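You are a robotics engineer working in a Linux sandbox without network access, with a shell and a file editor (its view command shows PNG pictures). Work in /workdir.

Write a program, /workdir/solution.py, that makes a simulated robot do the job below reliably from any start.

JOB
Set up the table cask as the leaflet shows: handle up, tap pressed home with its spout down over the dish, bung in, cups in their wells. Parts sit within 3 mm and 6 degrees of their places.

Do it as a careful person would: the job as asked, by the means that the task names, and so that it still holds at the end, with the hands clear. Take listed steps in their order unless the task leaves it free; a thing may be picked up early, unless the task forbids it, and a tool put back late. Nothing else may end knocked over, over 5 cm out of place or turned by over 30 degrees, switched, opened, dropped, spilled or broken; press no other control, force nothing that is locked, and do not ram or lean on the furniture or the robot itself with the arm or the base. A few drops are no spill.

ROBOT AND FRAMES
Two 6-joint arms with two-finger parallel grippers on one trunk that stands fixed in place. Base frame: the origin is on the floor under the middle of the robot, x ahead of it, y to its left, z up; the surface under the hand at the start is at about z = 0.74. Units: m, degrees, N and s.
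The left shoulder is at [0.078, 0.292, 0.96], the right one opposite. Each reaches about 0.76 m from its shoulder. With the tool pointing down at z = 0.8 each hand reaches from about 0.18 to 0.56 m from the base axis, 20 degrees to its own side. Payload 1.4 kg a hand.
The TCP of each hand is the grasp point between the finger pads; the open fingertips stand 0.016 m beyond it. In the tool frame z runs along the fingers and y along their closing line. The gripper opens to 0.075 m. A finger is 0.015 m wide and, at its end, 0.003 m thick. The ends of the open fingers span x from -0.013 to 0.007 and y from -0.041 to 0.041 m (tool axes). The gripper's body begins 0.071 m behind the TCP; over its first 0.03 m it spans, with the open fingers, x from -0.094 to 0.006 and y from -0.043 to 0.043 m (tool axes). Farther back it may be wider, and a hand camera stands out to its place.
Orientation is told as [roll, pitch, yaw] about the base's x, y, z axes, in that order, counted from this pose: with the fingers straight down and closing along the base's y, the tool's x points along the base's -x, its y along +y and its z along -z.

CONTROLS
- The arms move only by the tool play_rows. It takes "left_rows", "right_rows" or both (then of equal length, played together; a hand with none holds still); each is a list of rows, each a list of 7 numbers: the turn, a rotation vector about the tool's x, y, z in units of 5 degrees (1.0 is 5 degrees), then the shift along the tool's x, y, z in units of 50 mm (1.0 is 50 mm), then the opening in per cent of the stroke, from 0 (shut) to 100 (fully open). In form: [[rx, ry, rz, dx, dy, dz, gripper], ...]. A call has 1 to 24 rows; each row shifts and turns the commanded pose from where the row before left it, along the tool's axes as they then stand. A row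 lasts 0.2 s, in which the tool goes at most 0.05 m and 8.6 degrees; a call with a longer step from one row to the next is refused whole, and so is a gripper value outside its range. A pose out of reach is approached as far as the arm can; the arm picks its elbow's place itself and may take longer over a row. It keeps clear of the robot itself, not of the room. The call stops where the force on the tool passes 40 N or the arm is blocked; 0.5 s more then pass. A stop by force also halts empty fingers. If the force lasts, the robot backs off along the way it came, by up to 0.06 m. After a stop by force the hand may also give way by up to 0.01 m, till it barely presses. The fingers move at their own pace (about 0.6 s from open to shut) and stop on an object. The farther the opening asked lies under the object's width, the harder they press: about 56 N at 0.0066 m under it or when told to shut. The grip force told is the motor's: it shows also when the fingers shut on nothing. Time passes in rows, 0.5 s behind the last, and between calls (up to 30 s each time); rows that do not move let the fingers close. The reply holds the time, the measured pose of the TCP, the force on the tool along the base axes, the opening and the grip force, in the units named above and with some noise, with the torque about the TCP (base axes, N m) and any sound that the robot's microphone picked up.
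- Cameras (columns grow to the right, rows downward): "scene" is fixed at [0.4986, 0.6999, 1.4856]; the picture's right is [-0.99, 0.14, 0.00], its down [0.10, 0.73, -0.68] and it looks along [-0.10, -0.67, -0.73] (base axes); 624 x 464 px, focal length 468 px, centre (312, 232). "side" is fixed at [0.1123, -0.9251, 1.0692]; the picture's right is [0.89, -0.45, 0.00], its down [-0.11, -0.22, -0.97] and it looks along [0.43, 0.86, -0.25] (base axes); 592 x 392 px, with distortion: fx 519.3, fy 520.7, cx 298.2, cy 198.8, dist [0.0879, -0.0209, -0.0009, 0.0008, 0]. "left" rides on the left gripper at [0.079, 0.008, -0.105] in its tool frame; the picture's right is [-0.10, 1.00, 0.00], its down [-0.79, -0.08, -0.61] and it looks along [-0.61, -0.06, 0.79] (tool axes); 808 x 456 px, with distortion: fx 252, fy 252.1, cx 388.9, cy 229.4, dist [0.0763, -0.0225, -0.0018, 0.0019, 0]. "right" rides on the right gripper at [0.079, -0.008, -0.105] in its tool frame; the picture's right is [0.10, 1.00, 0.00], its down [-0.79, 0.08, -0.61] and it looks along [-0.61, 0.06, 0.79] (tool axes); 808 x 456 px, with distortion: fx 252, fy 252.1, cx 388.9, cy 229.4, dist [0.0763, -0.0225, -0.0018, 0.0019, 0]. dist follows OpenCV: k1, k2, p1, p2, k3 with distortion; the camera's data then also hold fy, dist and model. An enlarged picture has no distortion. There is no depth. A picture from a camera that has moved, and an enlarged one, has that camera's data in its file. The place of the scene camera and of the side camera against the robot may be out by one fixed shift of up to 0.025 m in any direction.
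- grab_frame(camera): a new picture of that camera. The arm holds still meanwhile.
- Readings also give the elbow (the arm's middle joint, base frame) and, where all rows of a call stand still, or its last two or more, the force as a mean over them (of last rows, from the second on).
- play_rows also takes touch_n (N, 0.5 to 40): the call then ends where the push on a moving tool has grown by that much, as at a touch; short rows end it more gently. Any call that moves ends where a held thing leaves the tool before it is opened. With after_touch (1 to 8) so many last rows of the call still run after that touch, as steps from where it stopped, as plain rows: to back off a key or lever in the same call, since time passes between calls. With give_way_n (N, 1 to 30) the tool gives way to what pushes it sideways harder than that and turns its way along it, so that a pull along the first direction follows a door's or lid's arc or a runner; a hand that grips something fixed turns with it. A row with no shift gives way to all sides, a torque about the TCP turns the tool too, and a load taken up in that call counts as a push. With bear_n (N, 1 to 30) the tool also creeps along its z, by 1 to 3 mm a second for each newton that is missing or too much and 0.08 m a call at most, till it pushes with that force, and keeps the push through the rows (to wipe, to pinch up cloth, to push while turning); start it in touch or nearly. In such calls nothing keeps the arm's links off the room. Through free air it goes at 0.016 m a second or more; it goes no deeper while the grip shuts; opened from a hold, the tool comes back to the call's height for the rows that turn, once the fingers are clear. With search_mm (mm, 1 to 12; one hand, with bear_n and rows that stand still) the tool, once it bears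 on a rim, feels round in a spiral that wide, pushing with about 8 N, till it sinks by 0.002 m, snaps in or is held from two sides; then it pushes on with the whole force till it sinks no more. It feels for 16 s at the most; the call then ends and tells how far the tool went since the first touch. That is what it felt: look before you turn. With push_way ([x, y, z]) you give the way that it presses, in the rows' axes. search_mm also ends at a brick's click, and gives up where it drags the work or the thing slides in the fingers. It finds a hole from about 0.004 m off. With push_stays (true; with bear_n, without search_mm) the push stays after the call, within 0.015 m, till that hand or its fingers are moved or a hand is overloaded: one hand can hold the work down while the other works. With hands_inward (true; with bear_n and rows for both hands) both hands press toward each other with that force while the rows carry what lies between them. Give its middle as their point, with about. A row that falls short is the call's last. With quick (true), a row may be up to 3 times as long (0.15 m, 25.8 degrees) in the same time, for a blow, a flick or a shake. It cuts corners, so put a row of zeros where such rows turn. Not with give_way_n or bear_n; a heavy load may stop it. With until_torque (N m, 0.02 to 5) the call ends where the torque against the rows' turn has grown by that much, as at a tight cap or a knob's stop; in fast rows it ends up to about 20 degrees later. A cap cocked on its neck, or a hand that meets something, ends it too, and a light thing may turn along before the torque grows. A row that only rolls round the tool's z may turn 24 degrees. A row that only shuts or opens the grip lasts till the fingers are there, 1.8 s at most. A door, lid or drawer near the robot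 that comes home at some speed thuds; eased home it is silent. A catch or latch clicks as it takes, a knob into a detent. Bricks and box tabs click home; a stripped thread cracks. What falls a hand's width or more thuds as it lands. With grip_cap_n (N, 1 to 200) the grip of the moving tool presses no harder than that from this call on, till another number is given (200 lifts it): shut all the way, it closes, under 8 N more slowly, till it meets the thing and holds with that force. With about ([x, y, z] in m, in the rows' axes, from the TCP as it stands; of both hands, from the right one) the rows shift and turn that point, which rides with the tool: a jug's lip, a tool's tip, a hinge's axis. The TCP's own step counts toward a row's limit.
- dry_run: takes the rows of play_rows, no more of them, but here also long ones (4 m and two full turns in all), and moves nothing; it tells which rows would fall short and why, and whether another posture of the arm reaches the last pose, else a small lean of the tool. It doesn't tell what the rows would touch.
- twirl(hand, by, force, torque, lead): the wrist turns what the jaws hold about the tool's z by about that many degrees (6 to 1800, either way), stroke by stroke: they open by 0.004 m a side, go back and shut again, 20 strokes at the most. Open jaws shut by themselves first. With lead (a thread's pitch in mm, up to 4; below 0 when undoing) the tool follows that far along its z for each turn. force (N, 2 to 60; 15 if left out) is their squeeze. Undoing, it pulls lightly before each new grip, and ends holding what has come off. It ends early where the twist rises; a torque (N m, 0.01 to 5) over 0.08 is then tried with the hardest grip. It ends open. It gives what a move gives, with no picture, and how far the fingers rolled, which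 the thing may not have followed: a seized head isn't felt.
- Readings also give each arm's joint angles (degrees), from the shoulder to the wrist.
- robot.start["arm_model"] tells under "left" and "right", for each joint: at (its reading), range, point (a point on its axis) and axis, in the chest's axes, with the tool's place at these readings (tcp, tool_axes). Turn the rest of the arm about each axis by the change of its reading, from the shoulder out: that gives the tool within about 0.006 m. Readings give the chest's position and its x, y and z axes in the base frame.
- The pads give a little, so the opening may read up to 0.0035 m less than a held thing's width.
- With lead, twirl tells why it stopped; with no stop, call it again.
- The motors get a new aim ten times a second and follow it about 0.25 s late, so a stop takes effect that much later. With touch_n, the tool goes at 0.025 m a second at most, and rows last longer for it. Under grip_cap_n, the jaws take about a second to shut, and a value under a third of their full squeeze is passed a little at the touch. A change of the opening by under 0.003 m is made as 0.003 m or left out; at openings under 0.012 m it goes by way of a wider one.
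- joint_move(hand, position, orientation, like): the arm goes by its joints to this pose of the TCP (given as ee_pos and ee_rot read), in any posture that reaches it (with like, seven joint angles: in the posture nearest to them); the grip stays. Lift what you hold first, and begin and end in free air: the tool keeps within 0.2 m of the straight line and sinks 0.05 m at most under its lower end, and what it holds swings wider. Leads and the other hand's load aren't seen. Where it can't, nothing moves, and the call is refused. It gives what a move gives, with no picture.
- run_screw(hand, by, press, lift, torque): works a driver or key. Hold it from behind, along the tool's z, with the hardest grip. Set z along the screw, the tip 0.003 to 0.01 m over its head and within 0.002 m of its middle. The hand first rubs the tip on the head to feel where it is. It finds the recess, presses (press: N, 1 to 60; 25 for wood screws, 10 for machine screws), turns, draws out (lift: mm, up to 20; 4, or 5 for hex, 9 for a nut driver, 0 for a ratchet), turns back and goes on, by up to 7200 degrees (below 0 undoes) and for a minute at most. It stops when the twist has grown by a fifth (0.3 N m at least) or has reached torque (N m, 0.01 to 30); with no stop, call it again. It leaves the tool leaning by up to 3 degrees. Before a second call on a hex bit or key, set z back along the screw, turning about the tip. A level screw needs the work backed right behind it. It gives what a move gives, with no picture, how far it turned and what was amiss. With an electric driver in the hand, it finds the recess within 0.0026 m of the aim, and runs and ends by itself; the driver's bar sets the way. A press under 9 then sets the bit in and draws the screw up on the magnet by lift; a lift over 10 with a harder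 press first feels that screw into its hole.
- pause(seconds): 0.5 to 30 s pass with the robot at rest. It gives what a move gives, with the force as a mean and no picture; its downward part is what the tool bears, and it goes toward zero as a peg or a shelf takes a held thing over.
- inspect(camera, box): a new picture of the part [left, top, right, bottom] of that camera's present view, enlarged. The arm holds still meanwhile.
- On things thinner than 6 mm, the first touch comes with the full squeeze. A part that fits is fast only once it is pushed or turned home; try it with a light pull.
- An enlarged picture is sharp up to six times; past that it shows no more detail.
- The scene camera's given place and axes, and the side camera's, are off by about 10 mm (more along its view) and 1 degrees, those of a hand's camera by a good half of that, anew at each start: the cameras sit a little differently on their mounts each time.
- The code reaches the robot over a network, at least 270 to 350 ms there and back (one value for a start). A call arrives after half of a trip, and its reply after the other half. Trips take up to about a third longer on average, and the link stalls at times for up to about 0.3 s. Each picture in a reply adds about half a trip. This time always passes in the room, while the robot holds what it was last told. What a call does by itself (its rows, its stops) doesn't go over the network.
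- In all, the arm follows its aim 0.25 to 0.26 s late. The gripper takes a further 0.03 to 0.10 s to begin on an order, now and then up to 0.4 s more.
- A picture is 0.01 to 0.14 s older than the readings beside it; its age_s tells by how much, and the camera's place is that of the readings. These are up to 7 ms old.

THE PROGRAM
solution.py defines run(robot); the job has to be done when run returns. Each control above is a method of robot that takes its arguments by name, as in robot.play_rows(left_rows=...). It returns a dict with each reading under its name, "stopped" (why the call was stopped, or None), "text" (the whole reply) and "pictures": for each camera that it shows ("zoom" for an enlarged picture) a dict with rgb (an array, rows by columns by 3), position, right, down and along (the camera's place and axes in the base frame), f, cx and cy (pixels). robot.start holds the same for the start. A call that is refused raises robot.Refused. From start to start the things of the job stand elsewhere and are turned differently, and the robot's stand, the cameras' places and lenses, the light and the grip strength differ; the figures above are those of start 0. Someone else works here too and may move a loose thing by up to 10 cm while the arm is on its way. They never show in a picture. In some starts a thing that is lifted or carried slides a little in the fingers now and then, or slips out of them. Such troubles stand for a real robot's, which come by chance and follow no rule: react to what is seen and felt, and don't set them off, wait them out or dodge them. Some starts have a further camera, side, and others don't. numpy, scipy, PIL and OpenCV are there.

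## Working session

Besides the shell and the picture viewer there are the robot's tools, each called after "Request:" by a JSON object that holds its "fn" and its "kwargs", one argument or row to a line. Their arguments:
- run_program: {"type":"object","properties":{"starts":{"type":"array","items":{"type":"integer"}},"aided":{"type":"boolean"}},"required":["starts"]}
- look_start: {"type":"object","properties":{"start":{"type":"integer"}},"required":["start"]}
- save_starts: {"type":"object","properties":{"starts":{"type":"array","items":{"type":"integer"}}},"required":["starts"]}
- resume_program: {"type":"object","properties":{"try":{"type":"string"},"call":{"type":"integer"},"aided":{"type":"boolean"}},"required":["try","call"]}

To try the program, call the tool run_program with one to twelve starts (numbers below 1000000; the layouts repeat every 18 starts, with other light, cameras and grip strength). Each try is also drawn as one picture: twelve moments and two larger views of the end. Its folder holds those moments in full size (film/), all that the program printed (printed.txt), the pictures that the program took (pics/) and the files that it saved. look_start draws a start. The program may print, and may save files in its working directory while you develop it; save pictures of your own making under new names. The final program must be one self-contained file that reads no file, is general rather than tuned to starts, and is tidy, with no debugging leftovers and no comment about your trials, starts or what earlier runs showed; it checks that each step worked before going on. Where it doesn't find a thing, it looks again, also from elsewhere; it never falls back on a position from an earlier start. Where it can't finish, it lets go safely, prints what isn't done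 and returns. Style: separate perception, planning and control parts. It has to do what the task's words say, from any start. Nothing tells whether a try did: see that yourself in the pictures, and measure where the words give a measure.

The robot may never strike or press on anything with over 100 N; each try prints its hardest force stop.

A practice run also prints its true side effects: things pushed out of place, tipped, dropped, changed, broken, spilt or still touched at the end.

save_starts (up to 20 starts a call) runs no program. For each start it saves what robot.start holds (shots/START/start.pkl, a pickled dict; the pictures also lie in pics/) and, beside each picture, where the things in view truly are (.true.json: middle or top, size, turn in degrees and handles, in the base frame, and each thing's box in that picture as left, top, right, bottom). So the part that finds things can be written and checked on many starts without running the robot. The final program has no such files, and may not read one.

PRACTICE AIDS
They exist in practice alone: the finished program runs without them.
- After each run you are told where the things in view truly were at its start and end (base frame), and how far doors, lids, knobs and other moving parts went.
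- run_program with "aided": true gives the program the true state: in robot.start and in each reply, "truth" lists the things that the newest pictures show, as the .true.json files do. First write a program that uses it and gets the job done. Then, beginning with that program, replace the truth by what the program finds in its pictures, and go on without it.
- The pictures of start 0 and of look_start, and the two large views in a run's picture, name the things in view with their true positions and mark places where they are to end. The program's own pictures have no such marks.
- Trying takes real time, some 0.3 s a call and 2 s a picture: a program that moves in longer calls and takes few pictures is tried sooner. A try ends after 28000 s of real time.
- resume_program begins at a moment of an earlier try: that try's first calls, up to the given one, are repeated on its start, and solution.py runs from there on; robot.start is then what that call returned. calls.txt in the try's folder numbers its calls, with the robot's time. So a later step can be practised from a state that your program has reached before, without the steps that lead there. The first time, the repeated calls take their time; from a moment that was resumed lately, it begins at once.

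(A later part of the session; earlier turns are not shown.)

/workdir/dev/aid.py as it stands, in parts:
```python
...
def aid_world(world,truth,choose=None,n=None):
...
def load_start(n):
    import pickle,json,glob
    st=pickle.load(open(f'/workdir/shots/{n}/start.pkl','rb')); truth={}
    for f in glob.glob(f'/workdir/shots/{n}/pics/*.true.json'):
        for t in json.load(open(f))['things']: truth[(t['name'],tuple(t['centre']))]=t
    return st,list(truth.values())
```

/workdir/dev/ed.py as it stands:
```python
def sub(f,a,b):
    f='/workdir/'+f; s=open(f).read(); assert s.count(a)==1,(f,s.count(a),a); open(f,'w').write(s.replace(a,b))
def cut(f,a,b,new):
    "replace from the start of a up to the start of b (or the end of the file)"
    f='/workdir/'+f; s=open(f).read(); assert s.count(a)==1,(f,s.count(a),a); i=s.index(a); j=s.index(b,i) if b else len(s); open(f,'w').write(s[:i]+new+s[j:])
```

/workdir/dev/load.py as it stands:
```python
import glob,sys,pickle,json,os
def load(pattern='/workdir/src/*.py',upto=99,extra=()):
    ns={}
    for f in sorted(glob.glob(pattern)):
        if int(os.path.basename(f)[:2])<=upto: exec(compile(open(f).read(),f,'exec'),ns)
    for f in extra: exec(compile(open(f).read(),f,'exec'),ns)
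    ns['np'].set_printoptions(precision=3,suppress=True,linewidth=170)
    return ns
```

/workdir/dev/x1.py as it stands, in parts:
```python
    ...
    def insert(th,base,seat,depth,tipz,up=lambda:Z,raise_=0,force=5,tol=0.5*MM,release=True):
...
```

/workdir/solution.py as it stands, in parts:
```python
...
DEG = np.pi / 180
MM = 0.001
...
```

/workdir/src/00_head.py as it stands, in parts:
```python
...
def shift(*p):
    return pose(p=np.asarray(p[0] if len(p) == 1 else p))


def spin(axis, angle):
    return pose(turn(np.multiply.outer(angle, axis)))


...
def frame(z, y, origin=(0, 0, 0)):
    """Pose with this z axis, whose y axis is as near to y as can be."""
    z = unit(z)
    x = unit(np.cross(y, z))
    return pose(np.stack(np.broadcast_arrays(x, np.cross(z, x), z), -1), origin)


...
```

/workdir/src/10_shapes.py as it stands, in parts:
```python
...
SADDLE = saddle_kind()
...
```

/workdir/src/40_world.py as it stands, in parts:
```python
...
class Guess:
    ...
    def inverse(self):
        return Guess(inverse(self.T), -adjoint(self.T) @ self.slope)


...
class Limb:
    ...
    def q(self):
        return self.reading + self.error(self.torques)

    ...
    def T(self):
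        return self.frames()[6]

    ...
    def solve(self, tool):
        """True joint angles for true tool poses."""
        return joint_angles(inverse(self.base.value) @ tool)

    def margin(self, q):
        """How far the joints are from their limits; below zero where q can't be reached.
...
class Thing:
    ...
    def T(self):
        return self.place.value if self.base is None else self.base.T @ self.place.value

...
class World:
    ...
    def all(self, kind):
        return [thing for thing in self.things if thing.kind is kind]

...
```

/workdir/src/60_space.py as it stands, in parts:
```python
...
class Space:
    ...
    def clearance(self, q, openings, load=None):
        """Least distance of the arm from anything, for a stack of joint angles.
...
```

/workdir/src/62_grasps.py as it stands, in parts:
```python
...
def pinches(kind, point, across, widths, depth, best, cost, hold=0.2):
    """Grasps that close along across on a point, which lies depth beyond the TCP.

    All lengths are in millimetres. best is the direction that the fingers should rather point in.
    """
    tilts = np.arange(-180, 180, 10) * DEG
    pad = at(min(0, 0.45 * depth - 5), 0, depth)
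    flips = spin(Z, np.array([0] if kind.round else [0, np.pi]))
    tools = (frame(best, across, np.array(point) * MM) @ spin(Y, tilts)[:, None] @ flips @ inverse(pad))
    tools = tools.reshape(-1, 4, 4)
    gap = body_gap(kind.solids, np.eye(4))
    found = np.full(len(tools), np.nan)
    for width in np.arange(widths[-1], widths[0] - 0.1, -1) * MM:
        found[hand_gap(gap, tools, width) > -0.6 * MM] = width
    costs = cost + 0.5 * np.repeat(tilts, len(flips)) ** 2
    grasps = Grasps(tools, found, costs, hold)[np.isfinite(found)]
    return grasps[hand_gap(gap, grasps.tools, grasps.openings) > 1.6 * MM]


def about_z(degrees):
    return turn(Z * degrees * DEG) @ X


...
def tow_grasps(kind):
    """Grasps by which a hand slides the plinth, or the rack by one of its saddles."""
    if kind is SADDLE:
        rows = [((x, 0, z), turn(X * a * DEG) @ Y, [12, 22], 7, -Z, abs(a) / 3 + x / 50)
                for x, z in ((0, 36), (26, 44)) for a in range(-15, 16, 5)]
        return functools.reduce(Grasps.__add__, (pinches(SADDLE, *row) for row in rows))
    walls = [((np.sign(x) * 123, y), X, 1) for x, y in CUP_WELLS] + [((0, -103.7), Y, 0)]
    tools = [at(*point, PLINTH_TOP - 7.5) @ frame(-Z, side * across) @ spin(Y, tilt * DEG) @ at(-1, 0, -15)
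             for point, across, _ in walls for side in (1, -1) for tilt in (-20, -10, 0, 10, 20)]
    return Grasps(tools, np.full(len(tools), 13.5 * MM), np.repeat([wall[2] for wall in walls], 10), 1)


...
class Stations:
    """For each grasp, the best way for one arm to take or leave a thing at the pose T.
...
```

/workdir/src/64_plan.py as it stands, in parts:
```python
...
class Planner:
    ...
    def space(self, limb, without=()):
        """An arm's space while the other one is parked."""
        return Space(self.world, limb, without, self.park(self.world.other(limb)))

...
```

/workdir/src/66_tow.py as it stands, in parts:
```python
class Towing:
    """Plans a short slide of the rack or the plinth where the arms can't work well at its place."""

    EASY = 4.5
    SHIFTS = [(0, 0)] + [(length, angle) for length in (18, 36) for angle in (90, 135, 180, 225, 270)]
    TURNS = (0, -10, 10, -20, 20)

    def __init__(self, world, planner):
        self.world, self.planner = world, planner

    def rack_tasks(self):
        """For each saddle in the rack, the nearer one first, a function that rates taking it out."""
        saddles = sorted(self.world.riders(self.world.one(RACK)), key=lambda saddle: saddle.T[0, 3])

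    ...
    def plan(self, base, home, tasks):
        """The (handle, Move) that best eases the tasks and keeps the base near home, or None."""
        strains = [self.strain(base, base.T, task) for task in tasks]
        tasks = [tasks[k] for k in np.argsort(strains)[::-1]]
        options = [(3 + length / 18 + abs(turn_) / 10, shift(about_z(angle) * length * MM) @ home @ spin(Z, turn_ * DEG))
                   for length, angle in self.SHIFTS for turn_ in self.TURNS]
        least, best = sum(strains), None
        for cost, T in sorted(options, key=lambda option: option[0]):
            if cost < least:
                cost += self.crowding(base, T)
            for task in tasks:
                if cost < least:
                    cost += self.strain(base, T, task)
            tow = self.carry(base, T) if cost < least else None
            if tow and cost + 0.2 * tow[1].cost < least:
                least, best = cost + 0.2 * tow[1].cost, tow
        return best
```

View /tmp/m.png

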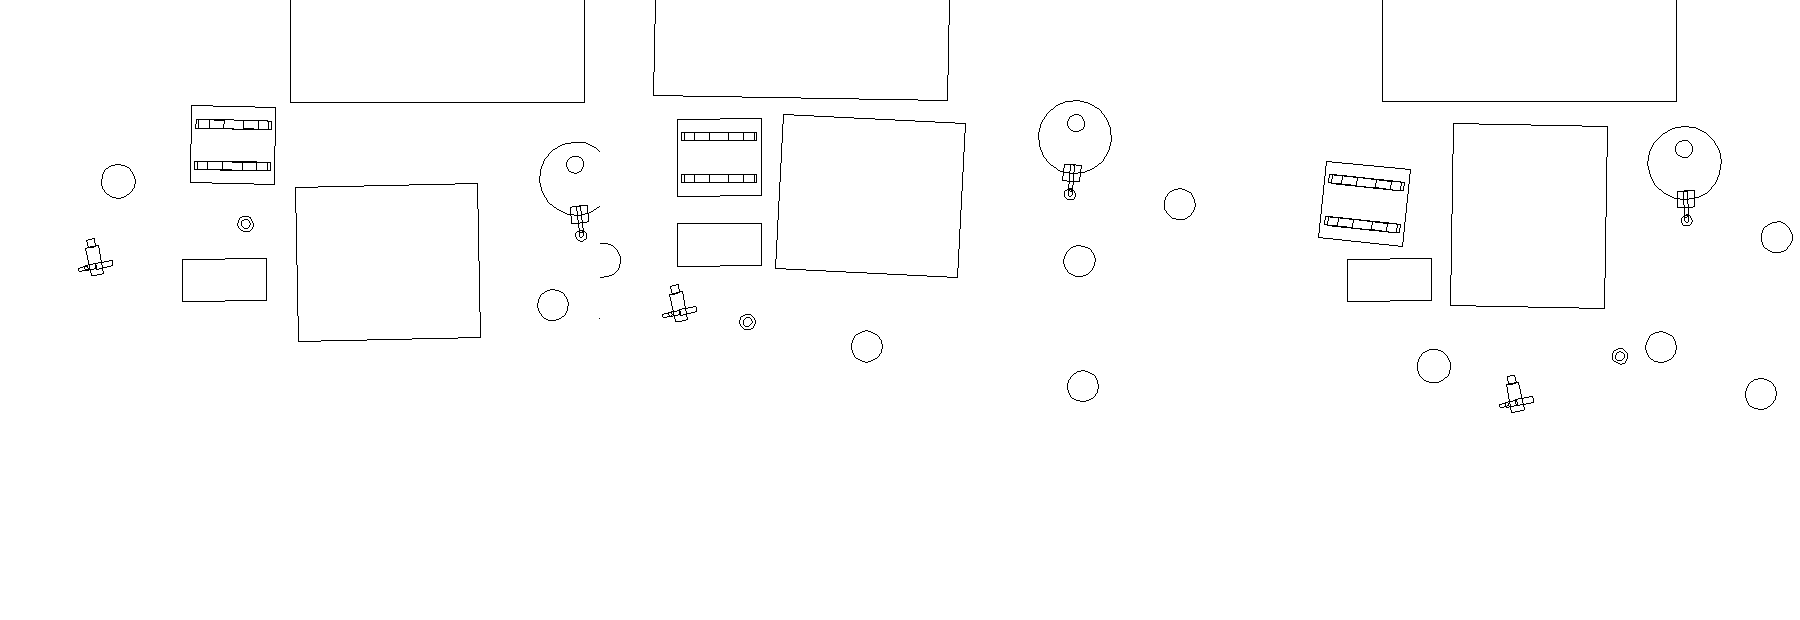

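```bash
cd /workdir && cat > /tmp/t.py <<'E'
import sys,time; sys.path.insert(0,'/workdir/dev')
from load import *
globals().update(load(upto=69,extra=['/workdir/dev/aid.py']))
g=tow_grasps(SADDLE); sk=np.round(np.arcsin(g.tools[:,2,1]*np.sign(g.tools[:,1,1]))/DEG)
for a in np.unique(sk): print(a,(sk==a).sum(),np.unique(g.widths[sk==a]))
st,tr=load_start(2); w=World(st); aid_world(w,tr,lambda th,G,t:G[0],2); P=Planner(w)
s=min(w.all(SADDLE),key=lambda s:s.T[0,3]); l=w.limbs[0]
tools=((s.T@SADDLE.same)[:,None]@g.tools).reshape(-1,4,4); q=l.solve(tools); m=l.margin(q); ok=m>0
sp=P.space(l,[s]); print(ok.sum(),(m[ok]/DEG).round(),sp.clearance(q[ok],np.tile(g.openings,2)[ok]),np.tile(sk,2)[ok])
print(np.isfinite(Stations(sp,SADDLE,s.T,g,lift=0).costs).sum())
E
export OMP_NUM_THREADS=1; python /tmp/t.py
```

```text
0.0 749 [0.012]
0 [] [] []
0
```

```bash
cd /workdir && python - <<'E'
import sys; sys.path.insert(0,'/workdir/dev')
from ed import *
sub('src/62_grasps.py','''    tools = (frame(best, across, np.array(point) * MM) @ spin(Y, tilts)[:, None] @ flips @ inverse(pad))
    tools = tools.reshape(-1, 4, 4)
''','''    square = frame(best - across * (across @ best), across, np.array(point) * MM)
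    tools = (square @ spin(Y, tilts)[:, None] @ flips @ inverse(pad)).reshape(-1, 4, 4)
''')
sub('src/62_grasps.py','for x, z in ((0, 36), (26, 44)) for a in range(-15, 16, 5)]','for x, z in ((0, 36), (26, 44)) for a in range(-20, 21, 5)]')
sub('src/66_tow.py','''    SHIFTS = [(0, 0)] + [(length, angle) for length in (18, 36) for angle in (90, 135, 180, 225, 270)]
    TURNS = (0, -10, 10, -20, 20)''','''    SHIFTS = [(0, 0)] + [(length, angle) for length in (19, 38) for angle in (90, 135, 180, 225, 270)]
    TURNS = (0, -12, 12, -18, 18, -23, 23)''')
sub('src/66_tow.py','''        options = [(3 + length / 18 + abs(turn_) / 10, shift(about_z(angle) * length * MM) @ home @ spin(Z, turn_ * DEG))
''','''        options = [(3 + length / 25 + (turn_ / 16) ** 2,
                    shift(about_z(angle) * length * MM) @ home @ spin(Z, turn_ * DEG))
''')
sub('src/66_tow.py','EASY = 4.5','EASY = 3.5')
E
export OMP_NUM_THREADS=1; python /tmp/t.py;  python dev/plantest.py full 2 6 14 7 > /tmp/a.txt 2>&1 & python dev/plantest.py full 3 10 11 17 > /tmp/b.txt 2>&1; wait; cat /tmp/a.txt /tmp/b.txt
```

```text
-20.0 17 [0.018 0.019 0.02  0.021 0.022]
-15.0 37 [0.016 0.017 0.018 0.019 0.02  0.021 0.022]
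-10.0 80 [0.014 0.015 0.016 0.017 0.018 0.019 0.02  0.021 0.022]
-5.0 107 [0.013 0.014 0.015 0.016 0.017]
0.0 107 [0.012]
5.0 107 [0.013 0.014 0.015 0.016 0.017]
10.0 80 [0.014 0.015 0.016 0.017 0.018 0.019 0.02  0.021 0.022]
15.0 37 [0.016 0.017 0.018 0.019 0.02  0.021 0.022]
20.0 17 [0.018 0.019 0.02  0.021 0.022]
136 [ 0.  0.  5.  6.  3.  5.  4.  4.  5.  2.  5.  4.  2. 10. 11. 11.  9.  7. 10.  9.  7.  4.  0. 15. 16. 16. 15. 13. 16. 15. 13.  9.  5.  0.  0.  4.  5.  5.  4.  5.  3.  5.
  0.  4.  3.  0.  9. 10. 11. 10.  8. 10.  5.  9.  2.  8.  5.  2. 14. 16. 16. 14. 15. 15. 13.  5.  9. 13. 15. 16. 13. 15. 16. 16. 15.  0.  4.  7.  9. 10.  7.  9. 11. 11.
 10.  2.  4.  5.  2.  5.  4.  4.  5.  3.  6.  5.  0.  0.  0.  7. 11.  7. 11. 14. 15.  2.  6.  3. 10.  6. 10.  8. 10. 10.  8. 11.  6. 10.  2.  9.  6.  2.  1.  3.  4.  1.
  5.  3.  5.  4.  3.  5.  1.  5.  4.  1.] [ 0.021  0.021  0.021  0.022  0.018  0.023  0.021  0.024  0.023  0.025  0.025  0.024  0.023  0.02   0.02   0.021  0.022  0.023  0.023  0.022  0.021  0.02   0.02   0.018
  0.019  0.019  0.02   0.022  0.022  0.02   0.019  0.019  0.018  0.026  0.03   0.02   0.029  0.03   0.03   0.02   0.03   0.028  0.028  0.03   0.028  0.027  0.02   0.028
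  0.028  0.023  0.029  0.031  0.03   0.031  0.028  0.03   0.028  0.028  0.019  0.026  0.026  0.027  0.029  0.029  0.028  0.018  0.019  0.019  0.02   0.022  0.022  0.02
  0.019  0.019  0.018  0.02   0.02   0.021  0.022  0.023  0.023  0.022  0.021  0.02   0.02   0.023  0.024  0.025  0.025  0.023  0.024  0.021  0.023  0.018  0.022  0.021
  0.021  0.021  0.02   0.026  0.026  0.027  0.029  0.029  0.028  0.028  0.028  0.023  0.029  0.031  0.03   0.031  0.028  0.03   0.028  0.028  0.025  0.028  0.019  0.025
  0.02  -0.006  0.03   0.03   0.03   0.029  0.028  0.029  0.027  0.028  0.025  0.027  0.025  0.025  0.024  0.02 ] [  5.   5.  10.  10.  10.  10.  10.  10.  10.  10.  10.  10.  10.  15.  15.  15.  15.  15.  15.  15.  15.  15.  15.  20.  20.  20.  20.  20.  20.  20.  20.  20.  20.
   5.   5.  10.  10.  10.  10.  10.  10.  10.  10.  10.  10.  10.  15.  15.  15.  15.  15.  15.  15.  15.  15.  15.  15.  15.  20.  20.  20.  20.  20.  20.  20. -20.
 -20. -20. -20. -20. -20. -20. -20. -20. -20. -15. -15. -15. -15. -15. -15. -15. -15. -15. -15. -10. -10. -10. -10. -10. -10. -10. -10. -10. -10. -10.  -5.  -5. -20.
 -20. -20. -20. -20. -20. -20. -15. -15. -15. -15. -15. -15. -15. -15. -15. -15. -15. -15. -15. -15. -15. -15. -15. -10. -10. -10. -10. -10. -10. -10. -10. -10. -10.
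 -10. -10. -10. -10.]
121
Still running in the background as job /tmp/bash_jobs.1000/8aeb040c59b0 (pid 4245).
```

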